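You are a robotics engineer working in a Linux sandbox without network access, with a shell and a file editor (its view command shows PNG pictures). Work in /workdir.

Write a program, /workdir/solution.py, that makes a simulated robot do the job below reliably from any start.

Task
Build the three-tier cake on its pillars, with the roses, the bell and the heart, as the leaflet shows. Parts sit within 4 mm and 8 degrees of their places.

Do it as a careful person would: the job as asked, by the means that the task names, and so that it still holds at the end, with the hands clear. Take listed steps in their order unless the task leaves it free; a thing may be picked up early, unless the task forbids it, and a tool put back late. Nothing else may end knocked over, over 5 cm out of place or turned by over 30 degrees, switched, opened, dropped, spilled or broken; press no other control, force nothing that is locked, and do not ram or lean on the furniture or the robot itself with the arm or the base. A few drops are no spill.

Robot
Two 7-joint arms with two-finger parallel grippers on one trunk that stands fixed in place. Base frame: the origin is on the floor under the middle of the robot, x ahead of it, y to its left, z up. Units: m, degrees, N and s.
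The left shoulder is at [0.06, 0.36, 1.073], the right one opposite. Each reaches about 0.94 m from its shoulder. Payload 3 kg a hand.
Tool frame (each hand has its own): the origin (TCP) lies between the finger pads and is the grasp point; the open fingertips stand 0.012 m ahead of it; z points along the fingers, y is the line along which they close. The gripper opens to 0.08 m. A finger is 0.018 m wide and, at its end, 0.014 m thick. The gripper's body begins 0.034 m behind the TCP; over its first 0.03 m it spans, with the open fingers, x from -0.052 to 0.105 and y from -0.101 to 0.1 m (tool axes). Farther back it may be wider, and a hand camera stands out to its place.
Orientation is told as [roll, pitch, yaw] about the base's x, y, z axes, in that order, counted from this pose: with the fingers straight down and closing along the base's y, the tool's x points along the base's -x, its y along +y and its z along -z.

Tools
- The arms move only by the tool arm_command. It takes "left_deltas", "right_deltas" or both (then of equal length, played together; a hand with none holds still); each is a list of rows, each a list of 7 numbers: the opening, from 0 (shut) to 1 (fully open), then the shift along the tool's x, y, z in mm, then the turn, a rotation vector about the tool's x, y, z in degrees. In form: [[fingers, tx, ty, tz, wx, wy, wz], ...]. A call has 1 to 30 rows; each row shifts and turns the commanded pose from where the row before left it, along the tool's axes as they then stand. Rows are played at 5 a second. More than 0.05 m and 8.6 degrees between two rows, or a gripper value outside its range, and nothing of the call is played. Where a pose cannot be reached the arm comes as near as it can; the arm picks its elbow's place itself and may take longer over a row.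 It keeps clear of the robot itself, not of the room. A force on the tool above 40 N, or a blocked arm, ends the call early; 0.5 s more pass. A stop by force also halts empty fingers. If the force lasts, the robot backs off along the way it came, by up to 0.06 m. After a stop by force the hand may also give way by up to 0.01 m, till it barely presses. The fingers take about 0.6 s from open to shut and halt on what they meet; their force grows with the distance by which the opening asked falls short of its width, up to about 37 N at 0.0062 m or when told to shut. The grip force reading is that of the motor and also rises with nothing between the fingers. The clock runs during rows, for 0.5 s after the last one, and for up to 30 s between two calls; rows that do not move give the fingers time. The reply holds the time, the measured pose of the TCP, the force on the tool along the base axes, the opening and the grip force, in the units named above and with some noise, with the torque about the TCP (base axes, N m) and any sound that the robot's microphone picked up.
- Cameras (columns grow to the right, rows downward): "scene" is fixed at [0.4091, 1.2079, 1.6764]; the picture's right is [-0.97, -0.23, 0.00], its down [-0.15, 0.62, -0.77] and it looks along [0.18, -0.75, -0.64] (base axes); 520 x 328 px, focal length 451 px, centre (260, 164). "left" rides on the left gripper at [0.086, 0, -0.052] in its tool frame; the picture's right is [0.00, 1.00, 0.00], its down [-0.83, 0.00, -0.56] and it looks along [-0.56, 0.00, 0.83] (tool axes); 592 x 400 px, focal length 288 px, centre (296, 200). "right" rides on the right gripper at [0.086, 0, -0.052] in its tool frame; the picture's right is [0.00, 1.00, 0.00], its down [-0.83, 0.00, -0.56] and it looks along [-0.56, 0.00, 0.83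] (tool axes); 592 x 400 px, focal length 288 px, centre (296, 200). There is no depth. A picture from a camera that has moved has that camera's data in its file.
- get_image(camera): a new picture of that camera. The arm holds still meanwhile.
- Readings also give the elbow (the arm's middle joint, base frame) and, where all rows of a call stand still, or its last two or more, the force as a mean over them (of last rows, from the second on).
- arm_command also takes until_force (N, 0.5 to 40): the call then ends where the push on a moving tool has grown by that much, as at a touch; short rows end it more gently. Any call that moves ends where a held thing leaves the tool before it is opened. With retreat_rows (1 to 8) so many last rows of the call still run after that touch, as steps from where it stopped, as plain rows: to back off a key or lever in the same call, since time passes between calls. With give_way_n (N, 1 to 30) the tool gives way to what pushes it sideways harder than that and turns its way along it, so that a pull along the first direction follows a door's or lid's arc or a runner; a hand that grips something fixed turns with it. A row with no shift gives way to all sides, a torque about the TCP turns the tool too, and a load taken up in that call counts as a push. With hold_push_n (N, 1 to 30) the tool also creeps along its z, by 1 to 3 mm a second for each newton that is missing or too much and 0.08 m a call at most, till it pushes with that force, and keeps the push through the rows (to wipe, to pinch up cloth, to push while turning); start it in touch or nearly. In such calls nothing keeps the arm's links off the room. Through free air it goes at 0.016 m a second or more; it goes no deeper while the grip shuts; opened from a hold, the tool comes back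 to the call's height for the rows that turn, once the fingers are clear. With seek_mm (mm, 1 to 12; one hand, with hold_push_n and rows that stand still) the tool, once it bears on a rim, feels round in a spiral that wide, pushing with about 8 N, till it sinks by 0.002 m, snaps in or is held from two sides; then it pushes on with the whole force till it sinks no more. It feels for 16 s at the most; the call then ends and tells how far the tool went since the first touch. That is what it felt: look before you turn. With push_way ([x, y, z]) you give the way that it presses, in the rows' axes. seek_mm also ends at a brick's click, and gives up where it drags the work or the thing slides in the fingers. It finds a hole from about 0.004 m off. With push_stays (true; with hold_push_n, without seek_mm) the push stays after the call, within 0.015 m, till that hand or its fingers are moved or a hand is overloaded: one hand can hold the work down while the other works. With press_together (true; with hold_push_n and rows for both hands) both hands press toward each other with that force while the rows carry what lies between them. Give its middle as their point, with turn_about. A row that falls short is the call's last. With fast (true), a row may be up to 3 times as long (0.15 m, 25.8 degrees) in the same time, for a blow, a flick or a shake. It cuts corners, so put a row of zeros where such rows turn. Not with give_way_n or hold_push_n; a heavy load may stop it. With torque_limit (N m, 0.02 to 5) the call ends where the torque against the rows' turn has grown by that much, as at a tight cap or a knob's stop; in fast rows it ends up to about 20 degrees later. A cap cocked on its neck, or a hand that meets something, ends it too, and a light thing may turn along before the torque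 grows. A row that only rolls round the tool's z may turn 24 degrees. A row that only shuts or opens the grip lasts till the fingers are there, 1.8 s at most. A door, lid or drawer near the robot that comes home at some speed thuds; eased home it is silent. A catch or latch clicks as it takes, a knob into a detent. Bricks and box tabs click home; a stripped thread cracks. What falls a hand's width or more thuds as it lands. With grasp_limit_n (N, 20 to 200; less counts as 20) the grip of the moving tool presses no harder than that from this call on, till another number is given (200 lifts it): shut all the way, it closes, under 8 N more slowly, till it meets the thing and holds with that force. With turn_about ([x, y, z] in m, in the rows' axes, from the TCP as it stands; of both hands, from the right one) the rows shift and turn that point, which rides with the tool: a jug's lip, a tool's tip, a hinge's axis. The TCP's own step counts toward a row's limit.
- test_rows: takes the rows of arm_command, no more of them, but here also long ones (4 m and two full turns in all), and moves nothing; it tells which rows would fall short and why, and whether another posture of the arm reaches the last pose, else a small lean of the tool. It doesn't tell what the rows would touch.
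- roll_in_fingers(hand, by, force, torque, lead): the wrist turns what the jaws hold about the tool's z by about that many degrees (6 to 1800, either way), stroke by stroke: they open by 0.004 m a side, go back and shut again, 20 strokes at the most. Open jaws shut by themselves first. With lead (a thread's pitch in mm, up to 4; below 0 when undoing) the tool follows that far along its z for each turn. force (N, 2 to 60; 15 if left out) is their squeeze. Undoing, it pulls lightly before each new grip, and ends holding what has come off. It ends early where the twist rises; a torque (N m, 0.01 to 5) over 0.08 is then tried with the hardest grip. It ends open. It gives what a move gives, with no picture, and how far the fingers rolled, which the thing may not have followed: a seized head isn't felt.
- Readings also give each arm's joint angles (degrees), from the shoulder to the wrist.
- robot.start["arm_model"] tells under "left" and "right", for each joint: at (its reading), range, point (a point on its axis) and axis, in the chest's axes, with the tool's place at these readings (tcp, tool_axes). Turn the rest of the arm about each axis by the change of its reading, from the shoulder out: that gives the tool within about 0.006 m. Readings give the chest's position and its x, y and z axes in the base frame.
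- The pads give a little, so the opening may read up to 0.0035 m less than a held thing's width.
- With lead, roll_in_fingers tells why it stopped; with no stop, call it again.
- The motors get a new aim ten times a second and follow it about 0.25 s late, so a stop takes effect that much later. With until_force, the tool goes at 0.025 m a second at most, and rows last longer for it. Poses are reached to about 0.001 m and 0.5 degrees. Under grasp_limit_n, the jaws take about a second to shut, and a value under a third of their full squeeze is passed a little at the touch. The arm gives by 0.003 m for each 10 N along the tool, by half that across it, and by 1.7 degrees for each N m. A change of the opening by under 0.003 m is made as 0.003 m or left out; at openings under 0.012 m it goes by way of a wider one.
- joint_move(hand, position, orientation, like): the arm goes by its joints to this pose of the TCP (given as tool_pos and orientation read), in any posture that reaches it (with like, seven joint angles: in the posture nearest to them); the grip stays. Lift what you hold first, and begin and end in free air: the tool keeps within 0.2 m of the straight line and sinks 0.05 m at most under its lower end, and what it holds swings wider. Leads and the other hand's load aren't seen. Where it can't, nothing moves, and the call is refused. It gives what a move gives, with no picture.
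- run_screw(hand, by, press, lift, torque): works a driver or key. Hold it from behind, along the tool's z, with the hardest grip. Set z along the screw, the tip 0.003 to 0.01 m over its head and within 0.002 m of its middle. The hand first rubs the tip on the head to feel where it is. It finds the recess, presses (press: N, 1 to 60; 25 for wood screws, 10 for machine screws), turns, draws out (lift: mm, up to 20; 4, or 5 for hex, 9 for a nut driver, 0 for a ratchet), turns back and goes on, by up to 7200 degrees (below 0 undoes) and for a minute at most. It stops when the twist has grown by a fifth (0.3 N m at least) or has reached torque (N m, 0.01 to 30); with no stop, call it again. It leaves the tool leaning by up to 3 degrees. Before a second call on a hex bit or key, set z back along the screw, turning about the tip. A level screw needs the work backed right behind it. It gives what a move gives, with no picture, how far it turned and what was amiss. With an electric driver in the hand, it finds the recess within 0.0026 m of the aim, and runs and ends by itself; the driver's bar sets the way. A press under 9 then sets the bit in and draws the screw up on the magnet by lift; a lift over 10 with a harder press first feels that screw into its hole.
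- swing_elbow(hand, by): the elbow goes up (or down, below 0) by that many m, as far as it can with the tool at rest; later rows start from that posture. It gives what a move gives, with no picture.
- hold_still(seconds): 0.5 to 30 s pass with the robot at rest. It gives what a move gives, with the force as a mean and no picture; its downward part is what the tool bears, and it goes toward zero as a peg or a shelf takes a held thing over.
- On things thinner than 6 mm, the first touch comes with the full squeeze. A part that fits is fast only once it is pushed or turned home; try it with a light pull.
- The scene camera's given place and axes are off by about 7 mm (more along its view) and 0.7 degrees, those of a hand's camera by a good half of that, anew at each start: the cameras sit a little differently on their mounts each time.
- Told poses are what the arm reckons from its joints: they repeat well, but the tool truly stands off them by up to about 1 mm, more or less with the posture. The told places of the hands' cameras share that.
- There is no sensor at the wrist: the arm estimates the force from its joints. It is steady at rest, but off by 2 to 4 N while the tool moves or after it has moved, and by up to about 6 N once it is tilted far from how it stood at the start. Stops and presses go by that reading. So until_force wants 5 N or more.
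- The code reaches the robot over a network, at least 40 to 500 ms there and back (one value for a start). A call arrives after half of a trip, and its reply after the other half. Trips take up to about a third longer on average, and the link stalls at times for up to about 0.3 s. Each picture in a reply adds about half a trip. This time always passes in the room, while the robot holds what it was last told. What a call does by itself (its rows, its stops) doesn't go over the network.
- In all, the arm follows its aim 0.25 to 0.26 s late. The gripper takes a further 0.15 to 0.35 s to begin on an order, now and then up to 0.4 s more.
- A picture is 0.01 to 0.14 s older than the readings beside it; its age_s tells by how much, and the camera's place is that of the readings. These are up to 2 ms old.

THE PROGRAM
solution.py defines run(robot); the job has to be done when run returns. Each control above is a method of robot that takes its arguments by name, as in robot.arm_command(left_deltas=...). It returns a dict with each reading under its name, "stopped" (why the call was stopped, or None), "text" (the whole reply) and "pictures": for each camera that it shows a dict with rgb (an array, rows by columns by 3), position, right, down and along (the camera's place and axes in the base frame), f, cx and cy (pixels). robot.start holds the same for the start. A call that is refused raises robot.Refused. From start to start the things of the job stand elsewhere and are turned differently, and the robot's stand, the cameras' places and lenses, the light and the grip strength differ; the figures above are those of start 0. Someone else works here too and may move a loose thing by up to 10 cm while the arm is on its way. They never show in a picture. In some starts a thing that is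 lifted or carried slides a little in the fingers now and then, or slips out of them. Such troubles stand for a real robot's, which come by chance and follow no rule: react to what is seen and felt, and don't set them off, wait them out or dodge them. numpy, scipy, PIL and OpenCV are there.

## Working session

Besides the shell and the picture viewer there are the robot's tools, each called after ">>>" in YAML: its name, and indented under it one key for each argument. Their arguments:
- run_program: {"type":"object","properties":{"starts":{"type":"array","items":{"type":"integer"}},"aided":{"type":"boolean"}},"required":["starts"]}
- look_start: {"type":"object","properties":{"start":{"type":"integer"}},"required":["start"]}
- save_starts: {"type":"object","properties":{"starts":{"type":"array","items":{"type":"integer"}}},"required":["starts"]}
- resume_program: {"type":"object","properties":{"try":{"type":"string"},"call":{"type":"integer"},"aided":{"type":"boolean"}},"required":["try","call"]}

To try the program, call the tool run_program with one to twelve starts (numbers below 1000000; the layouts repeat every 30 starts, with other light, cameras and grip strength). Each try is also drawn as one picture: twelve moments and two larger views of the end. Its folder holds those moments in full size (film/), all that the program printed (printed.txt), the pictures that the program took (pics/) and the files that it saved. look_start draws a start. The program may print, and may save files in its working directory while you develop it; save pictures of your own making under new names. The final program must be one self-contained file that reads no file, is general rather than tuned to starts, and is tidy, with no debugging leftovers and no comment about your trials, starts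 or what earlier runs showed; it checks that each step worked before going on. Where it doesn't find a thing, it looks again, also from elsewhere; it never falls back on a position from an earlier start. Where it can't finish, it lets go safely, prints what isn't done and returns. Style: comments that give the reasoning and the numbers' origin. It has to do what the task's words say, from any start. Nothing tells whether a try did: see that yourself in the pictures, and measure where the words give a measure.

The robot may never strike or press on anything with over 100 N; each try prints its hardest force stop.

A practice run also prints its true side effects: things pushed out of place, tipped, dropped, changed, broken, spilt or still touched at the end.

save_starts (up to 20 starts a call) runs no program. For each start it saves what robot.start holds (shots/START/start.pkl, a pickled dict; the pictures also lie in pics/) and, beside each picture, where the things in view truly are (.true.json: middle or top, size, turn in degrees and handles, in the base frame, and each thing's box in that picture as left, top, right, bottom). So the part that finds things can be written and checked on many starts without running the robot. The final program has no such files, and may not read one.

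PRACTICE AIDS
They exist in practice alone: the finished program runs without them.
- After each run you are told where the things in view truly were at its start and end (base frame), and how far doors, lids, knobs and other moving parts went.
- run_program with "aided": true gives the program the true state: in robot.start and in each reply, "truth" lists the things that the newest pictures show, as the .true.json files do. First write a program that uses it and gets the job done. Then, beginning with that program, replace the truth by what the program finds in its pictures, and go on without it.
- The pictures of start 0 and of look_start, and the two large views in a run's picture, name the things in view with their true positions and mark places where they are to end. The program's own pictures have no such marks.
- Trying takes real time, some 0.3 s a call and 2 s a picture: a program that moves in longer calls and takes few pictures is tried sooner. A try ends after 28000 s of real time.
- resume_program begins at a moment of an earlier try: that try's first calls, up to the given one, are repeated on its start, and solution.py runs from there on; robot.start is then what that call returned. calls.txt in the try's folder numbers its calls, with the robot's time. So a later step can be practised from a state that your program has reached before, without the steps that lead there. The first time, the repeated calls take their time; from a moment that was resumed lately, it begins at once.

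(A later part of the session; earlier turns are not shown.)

View /workdir/v/a.png

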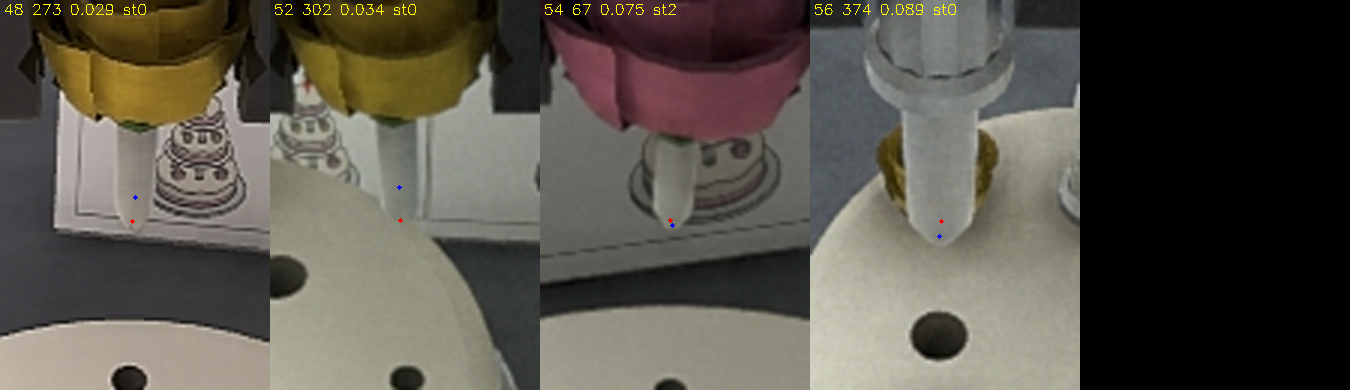

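```bash
cd /workdir && wc -l src/*.py && cat src/a_base.py && cat build.py ed.py
```

```text
  151 src/a_base.py
  273 src/b_see.py
  248 src/c_move.py
  575 src/d_job.py
   62 src/z_dev.py
 1309 total
"""Builds the three-tier pillar cake in the order of the leaflet.

The left hand sets all small parts and its camera does all measuring. A tier is too soft to be
squeezed, so both hands carry it on their open fingers. The foam with the parts and the tray with
the tiers stand partly out of reach: they are drawn nearer first and put back at the end.

Lengths are in m and angles in degrees. The sizes are those of the kit's parts; where the things
stand is found in the pictures.
"""
from collections import namedtuple
from itertools import combinations

import cv2
import numpy as np
from scipy.ndimage import map_coordinates
from scipy.optimize import least_squares
from scipy.spatial.transform import Rotation

UP = np.array([0.0, 0.0, 1.0])

# ---- The robot, from its description ----
FINGERS_DOWN = np.diag([-1.0, 1.0, -1.0])    # the tool's axes at orientation [0, 0, 0]
CAMERA_AT = np.array([0.086, 0.0, -0.052])   # a hand's camera, in the tool's frame
FULL_OPENING = 0.08
SHOULDER = {'left': np.array([0.06, 0.36]), 'right': np.array([0.06, -0.36])}
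UPRIGHT_REACH = 0.775                        # from a shoulder with the fingers down, 25 mm to spare
LEANING_REACH = 0.86                         # with the fingers leaning outward by 18 degrees
LEFT_PARK = np.array([0.48, 0.3, 1.1])
RIGHT_PARK = np.array([0.35, -0.45, 1.1])    # out of the left hand's way
RIGHT_READY = np.array([0.4, -0.1, 1.05])    # in free air before the table
OVERHANG_MARGIN = 0.06                       # a slab's middle stays this far behind the table's edge

# ---- The kit ----
SMALL, LARGE, PINK, YELLOW = range(4)        # marks in a picture: 6 mm hole, 11 mm hole, roses


def hole_pattern(pillar, rose, colour, middle):
    """Rows of (x, y, mark) on a tier's top: the holes, far ones first, and the roses in them."""
    holes = [(x * pillar, y * pillar, LARGE) for x in (1, -1) for y in (1, -1)]
    holes += [(x * rose, y * rose, SMALL) for x, y in ((1, 0), (0, 1), (0, -1), (-1, 0))]
    return np.array(holes + [(*hole[:2], colour) for hole in holes[4:]] + [(0, 0, SMALL)] * middle)


BOTTOM_HOLES = hole_pattern(0.036, 0.072, PINK, True)
MIDDLE_HOLES = hole_pattern(0.0235, 0.0475, YELLOW, False)
BOTTOM_HEIGHT = 0.0665                       # from the table to the icing on top
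BOARD_RADIUS = 0.12                          # the board under the bottom tier

# An upper tier: its height from feet to top, its plate's radius, where it stands on the tray, how
# far its feet stand over the tier below, and the room between its plate and the roses down there.
# Then, for the left and the right hand: their pitch and how far their pads go in under the rim at
# the riser, which stops the fingertips, and their pitch while carrying.
Tier = namedtuple('Tier', 'name height plate on_tray storey room pitch inside carrying')
MIDDLE = Tier('middle tier', 0.0525, 0.078, (-0.0532, 0.0408), 0.0352, 0.0208, (40, 40), (0.005, 0.005), 40)
TOP = Tier('top tier', 0.0485, 0.053, (0.0815, -0.0595), 0.0305, 0.0195, (41, 47), (0.003, 0.004), 26)
FEET = 0.007                                 # sockets under a plate, which take the pillars' pegs
PLATE = 0.003                                # its thickness
PEG = 0.0062
RISER = 0.028                                # a tier's feet over the table while it is on the tray
TRAY_HALF = np.array([0.1496, 0.1345])
TRAY_RIM = 0.012

FOAM_HALF = np.array([0.15, 0.12])
FOAM_HEIGHT = 0.02
FOAM_DEPTH = 0.016                           # of a stem in the foam
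COLUMNS = (0.093, 0.031, -0.031, -0.093)

# A small part: its places in the foam, the hole that it takes, its width in the fingers, and,
# measured up from its tip, where it is gripped, where its top is and how deep it goes into a tier.
Part = namedtuple('Part', 'name slots hole width grip top depth')
LARGE_ROSE = Part('large rose', [(-0.116, y) for y in COLUMNS], SMALL, 0.030, 0.035, 0.043, 0.0225)
SMALL_ROSE = Part('small rose', [(-0.0587, y) for y in COLUMNS], SMALL, 0.022, 0.034, 0.040, 0.022)
BELL = Part('bell', [(-0.0007, 0.062)], SMALL, 0.0213, 0.0415, 0.049, 0.0225)
HEART = Part('heart', [(-0.0007, -0.062)], SMALL, 0.006, 0.054, 0.073, 0.022)
SHORT_PILLAR = Part('short pillar', [(0.0572, y) for y in COLUMNS], LARGE, 0.017, 0.058, 0.072, 0.036)
LONG_PILLAR = Part('long pillar', [(0.1173, y) for y in COLUMNS], LARGE, 0.020, 0.074, 0.091, 0.0505)
PARTS = (LARGE_ROSE, SMALL_ROSE, BELL, HEART, SHORT_PILLAR, LONG_PILLAR)
SLOTS = np.array([(*slot, part.hole) for part in PARTS for slot in part.slots])
# Each slot shows either as a hole or, in the roses' rows, as a rose.
FOAM_MARKS = np.vstack([SLOTS, [(*slot, PINK) for slot in LARGE_ROSE.slots],
                        [(*slot, YELLOW) for slot in SMALL_ROSE.slots]])
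ROSE_MIDDLE = {PINK: 0.0335, YELLOW: 0.031}  # the middle of a rose's head over its tip
# Half the outline of a stem's pointed end, as (height, radius), for each size of hole.
TIP_OUTLINE = {SMALL: [(-0.0005, 0.0006), (0.0023, 0.0025), (0.009, 0.0025)],
               LARGE: [(-0.0025, 0.001), (0.0035, 0.0048), (0.013, 0.005)]}
HOVER = 0.035                                # a tip this high hides no hole, even if it has slid down


class Trouble(Exception):
    """A step did not work."""


# ---------------------------------------------------------------- geometry

def spin(axis, angle):
    return Rotation.from_euler(axis, angle, degrees=True).as_matrix()


def heading(angle):
    return spin('z', angle)[:, 0]


def upright(yaw, lean=0.0):
    """Tool axes with the fingers down, leaning forward (away from the camera) by `lean`."""
    return spin('z', yaw) @ FINGERS_DOWN @ spin('y', -lean)


def slanted(towards, pitch):
    """Tool axes with the camera on top and the fingers pointing `pitch` below level."""
    return upright(towards + 180, pitch - 90)


def wrapped(angle, period=360.0):
    return (angle + period / 2) % period - period / 2


def flat(vector):
    """A vector's level length."""
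    return float(np.hypot(vector[0], vector[1]))


def at_height(point, z):
    return np.array([point[0], point[1], z])


class Place:
    """A level frame; calling it turns an offset in that frame into a point in the base frame."""

    def __init__(self, at, yaw):
        self.at, self.yaw = np.array(at, float), float(yaw)

    def __call__(self, x=0.0, y=0.0, z=0.0):
        return self.at + spin('z', self.yaw) @ [x, y, z]

    def points(self, offsets):
        return self.at + np.asarray(offsets)[:, :2] @ spin('z', self.yaw)[:, :2].T

    def local(self, point):
        return spin('z', -self.yaw) @ (point - self.at)

    def raised(self, by):
        return Place(self.at + by * UP, self.yaw)

    def towards(self, other, share):
        return Place(self.at + share * (other.at - self.at), self.yaw + share * (other.yaw - self.yaw))

    def gap(self, half, centre):
        """The distance from a rectangle of these half sizes, lying here, to a point."""
        return flat(np.maximum(np.abs(self.local(centre)[:2]) - half, 0))


"""build.py [final | last=N | resume=DIR:stepindex]"""
import sys,pickle,numpy as np
a=dict(x.split('=') if '=' in x else (x,1) for x in sys.argv[1:])
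s=''.join(open(f'src/{n}.py').read() for n in ('a_base','b_see','c_move','d_job'))
open('core.py','w').write(s)
if 'final' not in a:
    res=None
    if 'resume' in a:
        d,k=a['resume'].split(':'); k=int(k); log=pickle.load(open(f'runs/{d}/log.pkl','rb'))
        names=list(dict.fromkeys(e['state']['step'] for e in log))
        i=[e['state']['step'] for e in log].index(names[k]); res=(k+int(a.get('off',0)),log[i]['state']); print('resume at call',log[i]['n']-1,names[k])
    s+=f"\nfrom numpy import array\n_RESUME={res!r}\n_LAST={a.get('last')}\n"+open('src/z_dev.py').read()
open('solution.py','w').write(s); compile(s,'s','exec')
A,B,C,D,Z=[f'/workdir/src/{n}.py' for n in ('a_base','b_see','c_move','d_job','z_dev')]
def sub(f,a,b):
    s=open(f).read(); assert s.count(a)==1,(s.count(a),a); open(f,'w').write(s.replace(a,b))
def between(f,a,b,new):
    s=open(f).read(); assert s.count(a)==1,(s.count(a),a); i=s.index(a); j=s.index(b,i+1) if b else len(s); open(f,'w').write(s[:i]+new+s[j:])
```

```bash
cd /workdir && cat src/c_move.py
```

```text
# ---------------------------------------------------------------- moving

class Hand:
    """One arm. A pose is (point, axes); every move is reckoned from the measured pose, so that
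    the same move made again takes out what the joints' friction left over."""

    def __init__(self, robot, name):
        self.robot, self.name = robot, name
        self.opening = FULL_OPENING
        self.read(robot.start)
        self.first_posture = robot.start[f'{name}_joint angles']

    def read(self, reply):
        self.at = np.array(reply[f'{self.name}_tool_pos'])
        self.axes = Rotation.from_euler('xyz', reply[f'{self.name}_orientation'], degrees=True) \
            .as_matrix() @ FINGERS_DOWN
        self.width = reply[f'{self.name}_width']
        self.force = np.array(reply[f'{self.name}_force'])

    def yaw(self):
        """The turn about the vertical, within the wrist's range of about -210 to 150."""
        return wrapped(np.degrees(np.arctan2(-self.axes[0, 1], self.axes[1, 1])) + 30) - 30

    def rows(self, poses, step, turn=8.0, start=None):
        """Rows through the poses, each at most `step` long and turning by at most `turn`."""
        (at, axes), rows = start or (self.at, self.axes), []
        for point, goal in poses:
            rotation = Rotation.from_matrix(axes.T @ goal).as_rotvec(degrees=True)
            count = int(np.ceil(max(np.linalg.norm(point - at) / step, np.linalg.norm(rotation) / turn, 1)))
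            for _ in range(count):
                shift = axes.T @ (point - at) * 1000 / count
                rows.append([float(v) for v in (self.opening / FULL_OPENING, *shift, *rotation / count)])
                axes = axes @ Rotation.from_rotvec(rotation / count, degrees=True).as_matrix()
            at = point
        return rows

    def play(self, rows, **options):
        """Returns why the rows were stopped, or None."""
        for first in range(0, len(rows), 30):
            reply = self.robot.arm_command(**{f'{self.name}_deltas': rows[first:first + 30]}, **options)
            self.read(reply)
            if reply['stopped']:
                return reply['stopped']
        return None

    def is_at(self, pose, slack=0.006):
        turn = Rotation.from_matrix(self.axes.T @ pose[1]).magnitude()
        return np.linalg.norm(self.at - pose[0]) < slack and turn < np.radians(4)

    def move(self, *poses, step=0.04):
        stopped = self.play(self.rows(poses, step))
        if stopped or not self.is_at(poses[-1]):
            raise Trouble(f'the {self.name} hand did not get to {poses[-1][0].round(3)} ({stopped})')

    def slide(self, poses, step):
        """Moves with a thing that slides on the table. If that catches, goes on from where it is."""
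        for _ in range(3):
            if not self.play(self.rows(poses, step)):
                break
            poses = poses[np.argmin([np.linalg.norm(pose[0] - self.at) for pose in poses]):]

    def shift(self, offset, step=0.04):
        self.move((self.at + offset, self.axes), step=step)

    def settle(self, pose):
        """Poses are only reached to about 1 mm; a second try takes out most of what is left."""
        self.move(pose)
        if not self.is_at(pose, 0.0008):
            self.move(pose)

    def feel(self, pose, step, force=6):
        """Moves to the pose unless something is in the way; says whether it got there.

        The force is only estimated from the joints, so a stop counts once it comes again on the spot.
        """
        for _ in range(4):
            before = self.at
            if not self.play(self.rows([pose], step), until_force=force):
                return self.is_at(pose)
            if np.linalg.norm(self.at - before) < 0.0015 or np.linalg.norm(self.force) > 1.5 * force:
                break
        return self.is_at(pose, 0.002)

    def grip(self, opening, **options):
        self.opening = min(opening, FULL_OPENING)
        self.play([[self.opening / FULL_OPENING, 0, 0, 0, 0, 0, 0]], **options)

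    def pinch(self, width):
        """Shuts on a thing with the gentlest grip there is. Under 6 mm the first touch would come
        with the full squeeze, so there the jaws are brought up in steps first."""
        if width < 0.01:
            self.play([[opening / FULL_OPENING, 0, 0, 0, 0, 0, 0] for opening in width + np.array(
                [0.01, 0.0055, 0.0055, 0.0015, 0.0015, 0.0015])], grasp_limit_n=20)
        self.grip(0, grasp_limit_n=20)

    def swing(self, pose, posture):
        """Goes to the pose by the joints, into the posture nearest to the one given."""
        orientation = Rotation.from_matrix(pose[1] @ FINGERS_DOWN).as_euler('xyz', degrees=True)
        for _ in range(3):
            try:
                self.read(self.robot.joint_move(hand=self.name, position=pose[0].tolist(),
                                                orientation=orientation.tolist(), like=list(posture)))
            except self.robot.Refused:
                print('swing refused', self.name)
            if self.is_at(pose):
                return
            self.shift([-0.03, 0, 0.03])    # there may be a way from elsewhere
        raise Trouble(f'the {self.name} arm did not swing to {pose[0].round(3)}')


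def reach(point):
    return flat(point[:2] - SHOULDER['left'])


def within_reach(point):
    """The point, drawn in to where the left hand can still point straight down."""
    return at_height(SHOULDER['left'] + (point[:2] - SHOULDER['left']) * min(1, UPRIGHT_REACH / reach(point)),
                     point[2])


def lean_for(*points):
    """Each degree of lean draws the wrist, 0.21 m behind the fingers, in by 3.7 mm."""
    return float(np.clip((max(map(reach, points)) - UPRIGHT_REACH) / 0.0037, 0, 18))


# How the hands hold a tier: the place of its feet; for each hand its pitch, how far its pads are in
# under the rim and how much higher it is; and how far both are drawn back along their fingers.
Hold = namedtuple('Hold', 'at yaw pitch inside rise back')


class Cradle:
    """The open fingers of both hands under a tier's plate.

    The fingers must slant, or the hands would strike the tray. A plate whose rim lies on such
    slopes creeps off them, so they go in further, until its flat underside lies on the back corners
    of the four pads. That level stretch is 7.5 mm long. The rows follow on from the poses last asked
    for, since each correction would jog the tier.
    """
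    CORNER = np.array([0.009, 0, -0.0065])    # of a pad, 18.5 mm long, in the tool's frame
    SNUG = 0.0055

    def __init__(self, hands, tier, turns, hold):
        self.hands, self.tier, self.turns, self.hold = hands, tier, turns, hold
        self.aims = self.poses(hold)

    def feet(self):
        return Place(self.hold.at, self.hold.yaw)

    def low_pitch(self):
        """The hands' pitch just over the riser: a little flatter, which parts their cameras."""
        return np.maximum(self.tier.carrying, np.subtract(self.tier.pitch, 8))

    def depth(self):
        """How far the fingertips reach below the plate."""
        return -(spin('y', self.tier.carrying) @ [0.012 - self.CORNER[2], 0, -0.018])[2]

    def poses(self, hold):
        rim = np.sqrt(self.tier.plate ** 2 - (FULL_OPENING / 2) ** 2)
        poses = []
        for turn, pitch, inside, rise in zip(self.turns, hold.pitch, hold.inside, hold.rise):
            axes = slanted(hold.yaw + turn, pitch)
            corner = hold.at + (FEET + rise) * UP - (rim - inside) * heading(hold.yaw + turn)
            poses.append((corner - axes @ self.CORNER - hold.back * axes[:, 2], axes))
        return poses

    def play(self, steps):
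        """Plays one row for each pair of poses. A tier that is set down ends a call early."""
        for _ in range(4):
            left, right = (hand.rows([pair[i] for pair in steps], 1, 180, self.aims[i])
                           for i, hand in enumerate(self.hands))
            reply = self.hands[0].robot.arm_command(left_deltas=left, right_deltas=right)
            for hand in self.hands:
                hand.read(reply)
            self.aims = [(hand.at, hand.axes) for hand in self.hands] if reply['stopped'] else steps[-1]
            if not reply['stopped'] or max(np.linalg.norm(hand.force) for hand in self.hands) > 20:
                break
            steps = steps[np.argmin([np.linalg.norm(pair[0][0] - self.aims[0][0]) for pair in steps]):]
        if not all(hand.is_at(pose) for hand, pose in zip(self.hands, steps[-1])):
            raise Trouble(f'the hands did not follow with the {self.tier.name} ({reply["stopped"]})')

    def go(self, step, **changes):
        """Changes the hold. Each call gathers and loses speed softly; its longest row is `step`."""
        start, goal = self.hold, self.hold._replace(**changes)
        length = max(np.linalg.norm(there[0] - here[0] - 0.2 * share * (there[1] - here[1])[:, 2])
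                     for there, here in zip(self.poses(goal), self.poses(start)) for share in (0, 1))
        count = int(np.pi / 2 * length / step) + 2    # the way of the fingers, or of the wrists
        calls = -(-count // 30)
        for call in range(calls):
            shares = (call + (1 - np.cos(np.linspace(0, np.pi, -(-count // calls) + 1)[1:])) / 2) / calls
            self.play([self.poses(Hold(*(a + share * np.subtract(b, a) for a, b in zip(start, goal))))
                       for share in shares])
        self.hold = goal


def plan_foam_drag(foam, cake, edge):
    """Which front rose to draw the foam by, and where to, so that the farthest pillar is nearest.

    A slab that is drawn by one point trails like a cart, with its axle about 0.14 m behind.
    """
    def plane(point):
        return complex(point[0], point[1])

    shifts = (np.arange(-0.25, 0.05, 0.004)[:, None] + 1j * np.arange(-0.1, 0.2, 0.004)).ravel()
    room = min(0.015, foam.gap(FOAM_HALF, cake) - BOARD_RADIUS - 0.001)
    best = (np.inf, None, None)
    for slot in LARGE_ROSE.slots:
        start, arm = plane(foam(*slot)), -plane(slot) / abs(plane(slot))
        axle, allowed = start + 0.14 * arm * np.exp(1j * np.radians(foam.yaw)), True
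        for share in np.linspace(0.05, 1, 20):
            grip = start + share * shifts
            axle = grip + 0.14 * (axle - grip) / abs(axle - grip)
            turn = (axle - grip) / 0.14 / arm
            centre = grip - turn * plane(slot)
            board = (plane(cake) - centre) / turn
            gap = np.hypot(*np.maximum(abs(np.array([board.real, board.imag])) - FOAM_HALF[:, None], 0))
            allowed &= (gap - BOARD_RADIUS > room) & (centre.real > edge + OVERHANG_MARGIN)
        far = abs(centre + turn * plane(LONG_PILLAR.slots[-1]) - plane(SHOULDER['left']))
        # The less it has to turn, the less the guess about the axle matters, and the less it goes
        # aside, the easier it is pushed back.
        effort = 0.1 * abs(np.angle(turn) - np.radians(foam.yaw)) + 0.05 * abs(shifts) + 0.3 * abs(shifts.imag)
        cost = np.where(allowed, np.maximum(far, LEANING_REACH - 0.025) + effort, np.inf)
        if cost.min() < best[0]:
            best = (cost.min(), slot, shifts[cost.argmin()])
    if best[1] is None:
        raise Trouble('there is no room to draw the foam nearer')
    return best[1], np.array([best[2].real, best[2].imag, 0])


def plan_foam_push(start, home):
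    """Places for the foam on its way home. It will go only about 15 degrees aside from the way it
    points, so it is steered like a cart. The leaflet stands close behind its old place, so its far
    corners stop short of that."""
    ahead, aside, _ = home.local(start.at) * -1
    bearing = np.degrees(np.arctan2(aside, max(ahead, 0.01)))
    steer = np.clip(bearing - np.clip(bearing, -15, 15), -20, 20)
    goal = Place(home(-0.008 - FOAM_HALF[1] * abs(np.sin(np.radians(steer / 2)))), home.yaw + steer / 2)
    way = [start.towards(goal, share) for share in np.linspace(0, 1, 13)]
    bend = 1.5 * (home.yaw + steer - (start.yaw + goal.yaw) / 2) * (steer != 0)
    return [Place(place.at, place.yaw + bend * np.sin(np.pi * i / 12)) for i, place in enumerate(way)]


def clear_of_cake(tray, cake, room=0.01):
    """The tray's place, shifted to the left until there is that much room to the cake's board."""
    while tray.gap(TRAY_HALF, cake) < BOARD_RADIUS + room:
        tray = Place(tray.at + [0, 0.001, 0], tray.yaw)
    return tray
```

```bash
cd /workdir && cat src/b_see.py; cat src/z_dev.py
```

```text
# ---------------------------------------------------------------- seeing

class View:
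    """A picture with its camera, corrected by `mount`: shift, rotation vector and focal factor."""

    def __init__(self, picture, mount):
        self.picture, self.rgb = picture, picture['rgb']
        u, _, vt = np.linalg.svd(np.array([picture[k] for k in ('right', 'down', 'along')]).T)
        self.at = np.array(picture['position']) + u @ vt @ mount[:3]
        self.axes = u @ vt @ Rotation.from_rotvec(mount[3:6]).as_matrix()
        self.focal = picture['f'] * (1 + mount[6])
        self.middle = np.array([picture['cx'], picture['cy']]) - 0.5    # pixel centres are whole

    def pixels(self, points):
        seen = (points - self.at) @ self.axes
        return seen[..., :2] / np.maximum(seen[..., 2:], 1e-4) * self.focal + self.middle

    def shows(self, points, margin=3):
        pixels = self.pixels(points)
        return ((pixels > margin) & (pixels < np.array(self.rgb.shape[1::-1]) - margin)).all(-1)

    def to_level(self, points, z):
        """Slides points along their lines of sight to the height z."""
        sight = points - self.at
        return self.at + sight * (z - self.at[2]) / sight[..., 2:]

    def sample(self, image, points):
        pixels = self.pixels(points)
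        return map_coordinates(image, [pixels[..., 1], pixels[..., 0]], order=1, mode='nearest')

    def plan(self, image, place, half, cell):
        """The image as if seen from straight above, on the level square about `place`.

        Rows run along the place's x. Also gives each cell's point; unseen cells are black.
        """
        steps = np.arange(-round(half / cell), round(half / cell) + 1) * cell
        grid = place.at + steps[:, None, None] * heading(place.yaw) \
            + steps[None, :, None] * heading(place.yaw + 90)
        pixels = np.clip(self.pixels(grid), -10, 1e4).astype(np.float32)
        return cv2.remap(image, pixels[..., 0], pixels[..., 1], cv2.INTER_LINEAR), grid

    def brightness(self):
        return self.rgb.astype(np.float32).mean(2)

    def colour(self, mark):
        """Where the picture is pink, yellow or (for None) blue, in any of the light's casts."""
        soft = cv2.GaussianBlur(self.rgb.astype(np.float32), (0, 0), 0.7)
        hue, saturation, value = cv2.split(cv2.cvtColor(soft, cv2.COLOR_RGB2HSV))
        middle, spread, least = {PINK: (345, 25, 0.25), YELLOW: (45, 22, 0.45), None: (208, 22, 0.2)}[mark]
        return ((abs(wrapped(hue - middle)) < spread) & (saturation > least) & (value > 14)).astype(np.float32)


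def blobs(mask, grid, smallest, largest):
    """The centres and radii of the roundish patches in a plan's mask."""
    cell = flat(grid[1, 0] - grid[0, 0])
    count, labels, stats, _ = cv2.connectedComponentsWithStats(mask.astype(np.uint8))
    for label in range(1, count):
        left, top, width, height, area = stats[label]
        radius = cell * np.sqrt(area / np.pi)
        if smallest < radius < largest and area > 0.45 * max(width, height) ** 2:
            box = np.s_[top:top + height, left:left + width]
            yield grid[box][labels[box] == label].mean(0), radius


def trace_rim(view, brightness, centre, radius):
    """Fits a circle to a dark patch's rim. None unless that is round, as an unhidden hole's is."""
    angles = np.radians(np.arange(0, 360, 12))
    spokes = np.c_[np.cos(angles), np.sin(angles), 0 * angles]
    pixel = np.linalg.norm(centre - view.at) / view.focal
    terms = np.c_[spokes[:, :2], np.ones(len(spokes))]
    for _ in range(3):
        band = 0.0007 + 2 * pixel
        radii = np.linspace(max(radius - band, 0.3 * radius), radius + band, 40)
        rise = np.diff(view.sample(brightness, centre + spokes[:, None] * radii[:, None]), axis=1)
        weight = np.maximum(rise, 0) ** 2 + 1e-9
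        rim = weight @ (radii[1:] + radii[:-1]) / 2 / weight.sum(1)
        fit = np.linalg.lstsq(terms, rim, rcond=None)[0]
        centre, radius = centre + [fit[0], fit[1], 0], fit[2]
    if np.std(terms @ fit - rim) < 0.0001 + 0.25 * pixel and view.shows(centre + spokes * radius).all():
        return centre, radius
    return None


def find_holes(view, around, half):
    """Rows of (x, y, z, mark, radius) for the holes in a level surface through `around`."""
    brightness = view.brightness()
    plan, grid = view.plan(brightness, Place(around, 0), half, 0.0006)
    # Closing over 17 mm fills the holes but keeps the soft, wide shadows of the hand.
    ground = cv2.morphologyEx(cv2.GaussianBlur(plan, (0, 0), 1), cv2.MORPH_CLOSE, np.ones((29, 29)))
    holes = []
    for centre, radius in blobs((plan < 0.7 * ground) & (ground > 45), grid, 0.0015, 0.008):
        rim = trace_rim(view, brightness, centre, radius)
        if rim and 0.002 < rim[1] < 0.007:
            holes.append((*rim[0], SMALL if rim[1] < 0.0042 else LARGE, rim[1]))
    return np.array(holes).reshape(-1, 5)


def find_roses(view, around, half):
    """Rows like those of find_holes for the heads of roses whose tips are at the height of `around`."""
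    roses = []
    for mark, part in ((PINK, LARGE_ROSE), (YELLOW, SMALL_ROSE)):
        plan, grid = view.plan(view.colour(mark), Place(around + UP * ROSE_MIDDLE[mark], 0), half, 0.0008)
        solid = cv2.morphologyEx((plan > 0.5).astype(np.uint8), cv2.MORPH_CLOSE, np.ones((5, 5)))
        for centre, radius in blobs(solid, grid, 0.42 * part.width, 0.68 * part.width):
            if view.shows(Place(centre, 0).points(radius * np.r_[np.eye(2), -np.eye(2)]), 0).all():
                roses.append((*centre, mark, radius))
    return np.array(roses).reshape(-1, 5)


Match = namedtuple('Match', 'place seen known error')


def matches(marks, pattern, z, slack):
    """Every way to lay the pattern on two or more of the marks, those with the most marks first."""
    seen, known = marks[:, 0] + 1j * marks[:, 1], pattern[:, 0] + 1j * pattern[:, 1]
    alike = marks[:, 3, None] == pattern[:, 2]
    spans = known[None] - known[:, None]
    found = {}
    for i, j in combinations(range(len(seen)), 2):
        span = seen[j] - seen[i]
        fitting = np.outer(alike[i], alike[j]) & (abs(abs(spans) - abs(span)) < slack) & (spans != 0)
        for a, b in np.argwhere(fitting):
            laid = (known - (known[a] + known[b]) / 2) * np.exp(1j * np.angle(span / spans[a, b]))
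            pairs = np.argwhere(alike & (abs(laid + (seen[i] + seen[j]) / 2 - seen[:, None]) < slack))
            found[pairs.tobytes()] = pairs.T
    result = []
    for which, whose in found.values():
        p, q = seen[which], known[whose]
        turn = np.exp(1j * np.angle(np.vdot(q - q.mean(), p - p.mean())))
        centre = p.mean() - turn * q.mean()
        place = Place([centre.real, centre.imag, z], np.angle(turn, deg=True))
        result.append(Match(place, marks[which, :3], pattern[whose], np.std(centre + turn * q - p)))
    return sorted(result, key=lambda match: (-len(match.seen), match.error))


def match_tier(view, pattern, near, half, least, roses=False, doubt=0.0):
    """The tier's marks in a view; its height may be off by `doubt`. The marks repeat every
    90 degrees: takes the turn nearest to that of `near`."""
    marks = find_holes(view, near.at, half)
    if roses:
        marks = np.vstack([marks, find_roses(view, near.at - UP * LARGE_ROSE.depth, half)])
    found = []
    for rise in np.arange(-doubt, doubt + 0.001, 0.006):
        raised = np.c_[view.to_level(marks[:, :3], marks[:, 2:3] + rise), marks[:, 3:]]
        for match in matches(raised, pattern, near.at[2] + rise, 0.004):
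            match.place.yaw = near.yaw + wrapped(match.place.yaw - near.yaw)
            if len(match.seen) >= least and abs(match.place.yaw - near.yaw) <= 45:
                found.append(match)
    # Two marks fit in more than one way; then the nearest place is the right one.
    return min(found, key=lambda match: (-len(match.seen), match.error + 0.01 * flat(match.place.at - near.at)),
               default=None)


def tier_in_space(view, match):
    """The place of a tier's top and its upward axis, from the perspective of its holes alone."""
    pixels = view.pixels(match.seen)

    def misfit(guess):
        axes = Rotation.from_euler('zxy', guess[3:], degrees=True).as_matrix()
        points = guess[:3] / 1000 + match.known[:, :2] @ axes[:, :2].T
        return np.r_[(view.pixels(points) - pixels).ravel(), 0.03 * guess[4:]]    # near level

    fit = least_squares(misfit, np.r_[match.place.at * 1000, match.place.yaw, 0, 0]).x
    return Place(fit[:3] / 1000, fit[3]), Rotation.from_euler('zxy', fit[3:], degrees=True).apply(UP)


def calibrate(sightings, bottom):
    """The camera's mount and the bottom tier's place that explain the holes in all views best."""
    def misfit(guess):
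        place = Place(guess[7:10], np.degrees(guess[10]))
        errors = [(View(view.picture, guess[:7]).pixels(place.points(match.known))
                   - view.pixels(match.seen)).ravel() for view, match in sightings]
        # A hand's camera is told to sit within about 4 mm and 0.4 degrees; 0.4 px is the noise.
        return np.concatenate(errors + [0.4 * guess[:7] / ([0.004] * 3 + [0.007] * 3 + [0.005])])

    fit = least_squares(misfit, np.r_[np.zeros(7), bottom.at, np.radians(bottom.yaw)], x_scale=0.01)
    return fit.x[:7], Place(fit.x[7:10], np.degrees(fit.x[10])), np.sqrt(np.mean(fit.fun ** 2))


def match_foam(view, near, half):
    """The foam's place from its roses and empty holes, or None."""
    marks = np.vstack([find_holes(view, near.at, half), find_roses(view, near.at - UP * FOAM_DEPTH, half)])
    blue = view.colour(None)
    # The marks lie on an even grid, so a match may be off by a row or a column. The right one has
    # blue just inside the foam's outline and none well outside it.
    square = np.array([(x, y) for x in np.linspace(-1, 1, 9) for y in np.linspace(-1, 1, 9)])
    square = square[abs(square).max(1) == 1]
    best, found = 0, None
    for match in matches(marks, FOAM_MARKS, near.at[2], 0.0035)[:40]:
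        inside, outside = (match.place.points(square * (FOAM_HALF + rim)) for rim in (-0.012, 0.03))
        agree = view.sample(blue, inside)[view.shows(inside)].sum() \
            - view.sample(blue, outside)[view.shows(outside)].sum()
        if len(match.seen) >= 5 and agree >= 8 and len(match.seen) + agree > best:
            best, found = len(match.seen) + agree, match
    return found


def foam_has_moved(view, foam, around):
    """Whether the marks about a point are plainly not where they were."""
    marks = np.vstack([find_holes(view, around, 0.12), find_roses(view, around - UP * FOAM_DEPTH, 0.12)])
    gaps = np.linalg.norm(marks[:, None, :2] - foam.points(SLOTS)[:, :2], axis=2)
    return len(marks) > 1 and np.median(gaps.min(1)) > 0.005


def find_tip(view, near, hole):
    """How far a stem's tip is beside and above `near`, by its outline; zero if that isn't plain."""
    cell, side = 0.0003, np.cross(UP, near - view.at) / flat(near - view.at)
    grid = near + cell * (np.arange(-100, 65)[:, None, None] * UP + np.arange(-40, 41)[:, None] * side)
    face = np.log(np.dstack([view.sample(colour + 10.0, grid) for colour in np.moveaxis(view.rgb, 2, 0)]))
    # White on cream differs more in hue than in brightness.
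    face = cv2.GaussianBlur(3 * face - 2 * face.mean(2, keepdims=True), (0, 0), 1.3)
    slope = np.stack(np.gradient(face, axis=(0, 1)), -1)
    outline = np.array(TIP_OUTLINE[hole]) / cell
    rows, columns = np.mgrid[15:120, 24:57]    # from 25 mm below to 6 mm above, and 5 mm aside
    score = 1.0
    for way in (1, -1):
        for start, end in zip(outline * [1, way], outline[1:] * [1, way]):
            along = (end - start) / np.linalg.norm(end - start)
            edge = np.linalg.norm(slope @ [along[1], -along[0]], axis=2) - np.linalg.norm(slope @ along, axis=2)
            edge = np.sqrt(np.clip(edge, 0, 0.1))
            steps = np.linspace(start, end, 12).round().astype(int)
            score = score * np.mean([edge[rows + i, columns + j] for i, j in steps], 0) ** 0.5
    best = np.argmax(score)
    find_tip.score = score.max()
    find_tip.raw = grid[rows.flat[best], columns.flat[best]] - near
    # A thin stem is plain even when faint; a white pillar is easily mistaken for its own shadow.
    return (grid[rows.flat[best], columns.flat[best]] - near) * (score.max() > (0.028 if hole == SMALL else 0.06))


def find_table_edge(view, near):
    """The x of the table's front edge, where the grey top gives way to the dark floor, or None."""
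    plan, grid = view.plan(view.brightness(), Place(near, 0), 0.12, 0.001)
    strip = plan[:, 80:160]
    level = np.log(np.median(strip, axis=1) + 1)
    seen = (strip > 0).all(1)
    drops = [(np.median(level[i + 4:i + 24]) - np.median(level[i - 24:i - 4]), i)
             for i in range(24, len(level) - 24) if seen[i - 24:i + 24].all()]
    if not drops or max(drops)[0] < 0.35:
        return None
    rows = np.array([i for drop, i in drops if drop > 0.8 * max(drops)[0]])
    return grid[rows[np.argmax(level[rows + 1] - level[rows - 1])], 0, 0]


def find_tray(view, near, reach, turn):
    """The tray's place within `reach` and `turn` of `near`, by the bright line of its rim, or None."""
    brightness = np.log(view.brightness() + 10)

    def best(around, yaw, reach, cell):
        plan, grid = view.plan(brightness, Place(around, yaw), TRAY_HALF[0] + reach + 0.01, cell)
        middle, spread = len(plan) // 2, round(reach / cell)
        sides = np.round((TRAY_HALF - 0.0013) / cell).astype(int)    # the wall is 2.6 mm thick
        score = []
        for axis in (0, 1):
            image = plan if axis == 0 else plan.T
            # A line that is brighter than what lies 4 mm to both sides of it.
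            beside = np.maximum(*(np.roll(image, way * round(0.004 / cell), 0) for way in (1, -1)))
            line = cv2.blur(np.clip(image - beside, 0, 0.3), (2 * sides[1 - axis] - round(0.02 / cell) | 1, 1))
            for way in (1, -1):
                side = np.roll(line, way * sides[axis], 0)[(slice(middle - spread, middle + spread + 1),) * 2]
                score.append(side if axis == 0 else side.T)
        total = np.sqrt(np.maximum(score, 0)).mean(0) ** 2    # four faint sides beat one bright one
        i, j = np.unravel_index(np.argmax(total), total.shape)
        return total[i, j], yaw, grid[middle - spread + i, middle - spread + j]

    def search(around, yaws, reach, cell):
        return max((best(around, yaw, reach, cell) for yaw in yaws), key=lambda found: found[0])

    _, yaw, centre = search(near.at, near.yaw + np.arange(-turn, turn + 0.1, 1.0), reach, 0.002)
    score, yaw, centre = search(centre, yaw + np.arange(-1.2, 1.3, 0.2), 0.004, 0.001)
    find_tray.score = score
    return Place(centre, yaw) if score > 0.04 else None




# ======== development hooks ========
import pickle as _pk, sys as _sys, traceback as _tb
_run = run
_print = print; _notes = []
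def print(*a):
    s = ' '.join(map(str, a)); _notes.append(s)
    if not s.startswith(('tray ', 'middle tier ', 'top tier ', 'foam [')): _print(s)
class _Spy:
    def __init__(s, robot):
        s._r = robot; s.start = robot.start; s.Refused = robot.Refused; s.log = []; s.n = 0; s.job = None
    def __getattr__(s, name):
        f = getattr(s._r, name)
        def call(**kw):
            s.n += 1
            fr = _sys._getframe(1); st = []
            while fr and fr.f_code.co_name != 'run':
                if fr.f_code.co_name not in ('<lambda>', 'play', 'call'): st.append(f'{fr.f_code.co_name}')
                fr = fr.f_back
            rep = f(**kw); j = s.job
            e = {k: v for k, v in rep.items() if k != 'pictures'}
            e.update(n=s.n, call=name, stack=st, kw=kw, pics={c: {k: v for k, v in p.items() if k != 'rgb'} for c, p in rep.get('pictures', {}).items()})
            if j:
                e['state'] = {k: ((v.at, v.yaw) if isinstance(v, Place) else v) for k, v in vars(j).items() if isinstance(v, (Place, float, np.ndarray, str, int))}
                e['hand'] = (j.left.at, j.left.axes, j.left.width)
                fr = _sys._getframe(1); e['loc'] = {}
                while fr and fr.f_code.co_name != 'run':
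                    if 'cradle' in fr.f_locals: c = fr.f_locals['cradle']; e['cradle'] = (tuple(c.hold), c.aims)
                    for k in ('part', 'slot', 'hole', 'tier', 'lean'):
                        if k in fr.f_locals and k not in e['loc']:
                            v = fr.f_locals[k]; e['loc'][k] = v.name if hasattr(v, 'name') else v
                    fr = fr.f_back
            s.log.append(e)
            if rep.get('stopped') and 'feel' not in st and 'enter' not in st: print(' ', s.n, st[1:3], e.get('loc', {}).get('part', ''), rep['stopped'][:70], np.round(rep.get('left_force', 0)))
            return rep
        return call
_init = Job.__init__
def _newinit(s, robot):
    _init(s, robot); robot.job = s
Job.__init__ = _newinit
_steps = Job.steps
def _newsteps(s):
    steps = _steps(s)
    if _RESUME:
        for k, v in _RESUME[1].items(): setattr(s, k, Place(*v) if isinstance(v, tuple) else v)
        s.holes = BOTTOM_HOLES if s.holes[0, 0] > 0.03 else MIDDLE_HOLES
        s.left.opening = min(s.left.width, 0.08); s.left.first_posture = [6, 7, 5, 120, 0, 53, 11]; s.right.first_posture = [6, -20, 7, 137, 3, 62, 11]
        steps = steps[_RESUME[0]:]
    def wrap(name, f):
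        def g():
            s.step = name
            f()
        return name, g
    return [wrap(*x) for x in steps[:_LAST]]
Job.steps = _newsteps
def run(robot):
    spy = _Spy(robot)
    try: _run(spy)
    except Exception: print(_tb.format_exc()[-900:])
    open('notes.txt', 'w').write('\n'.join(_notes))
    _pk.dump(spy.log, open('log.pkl', 'wb')); print('calls', spy.n)
```

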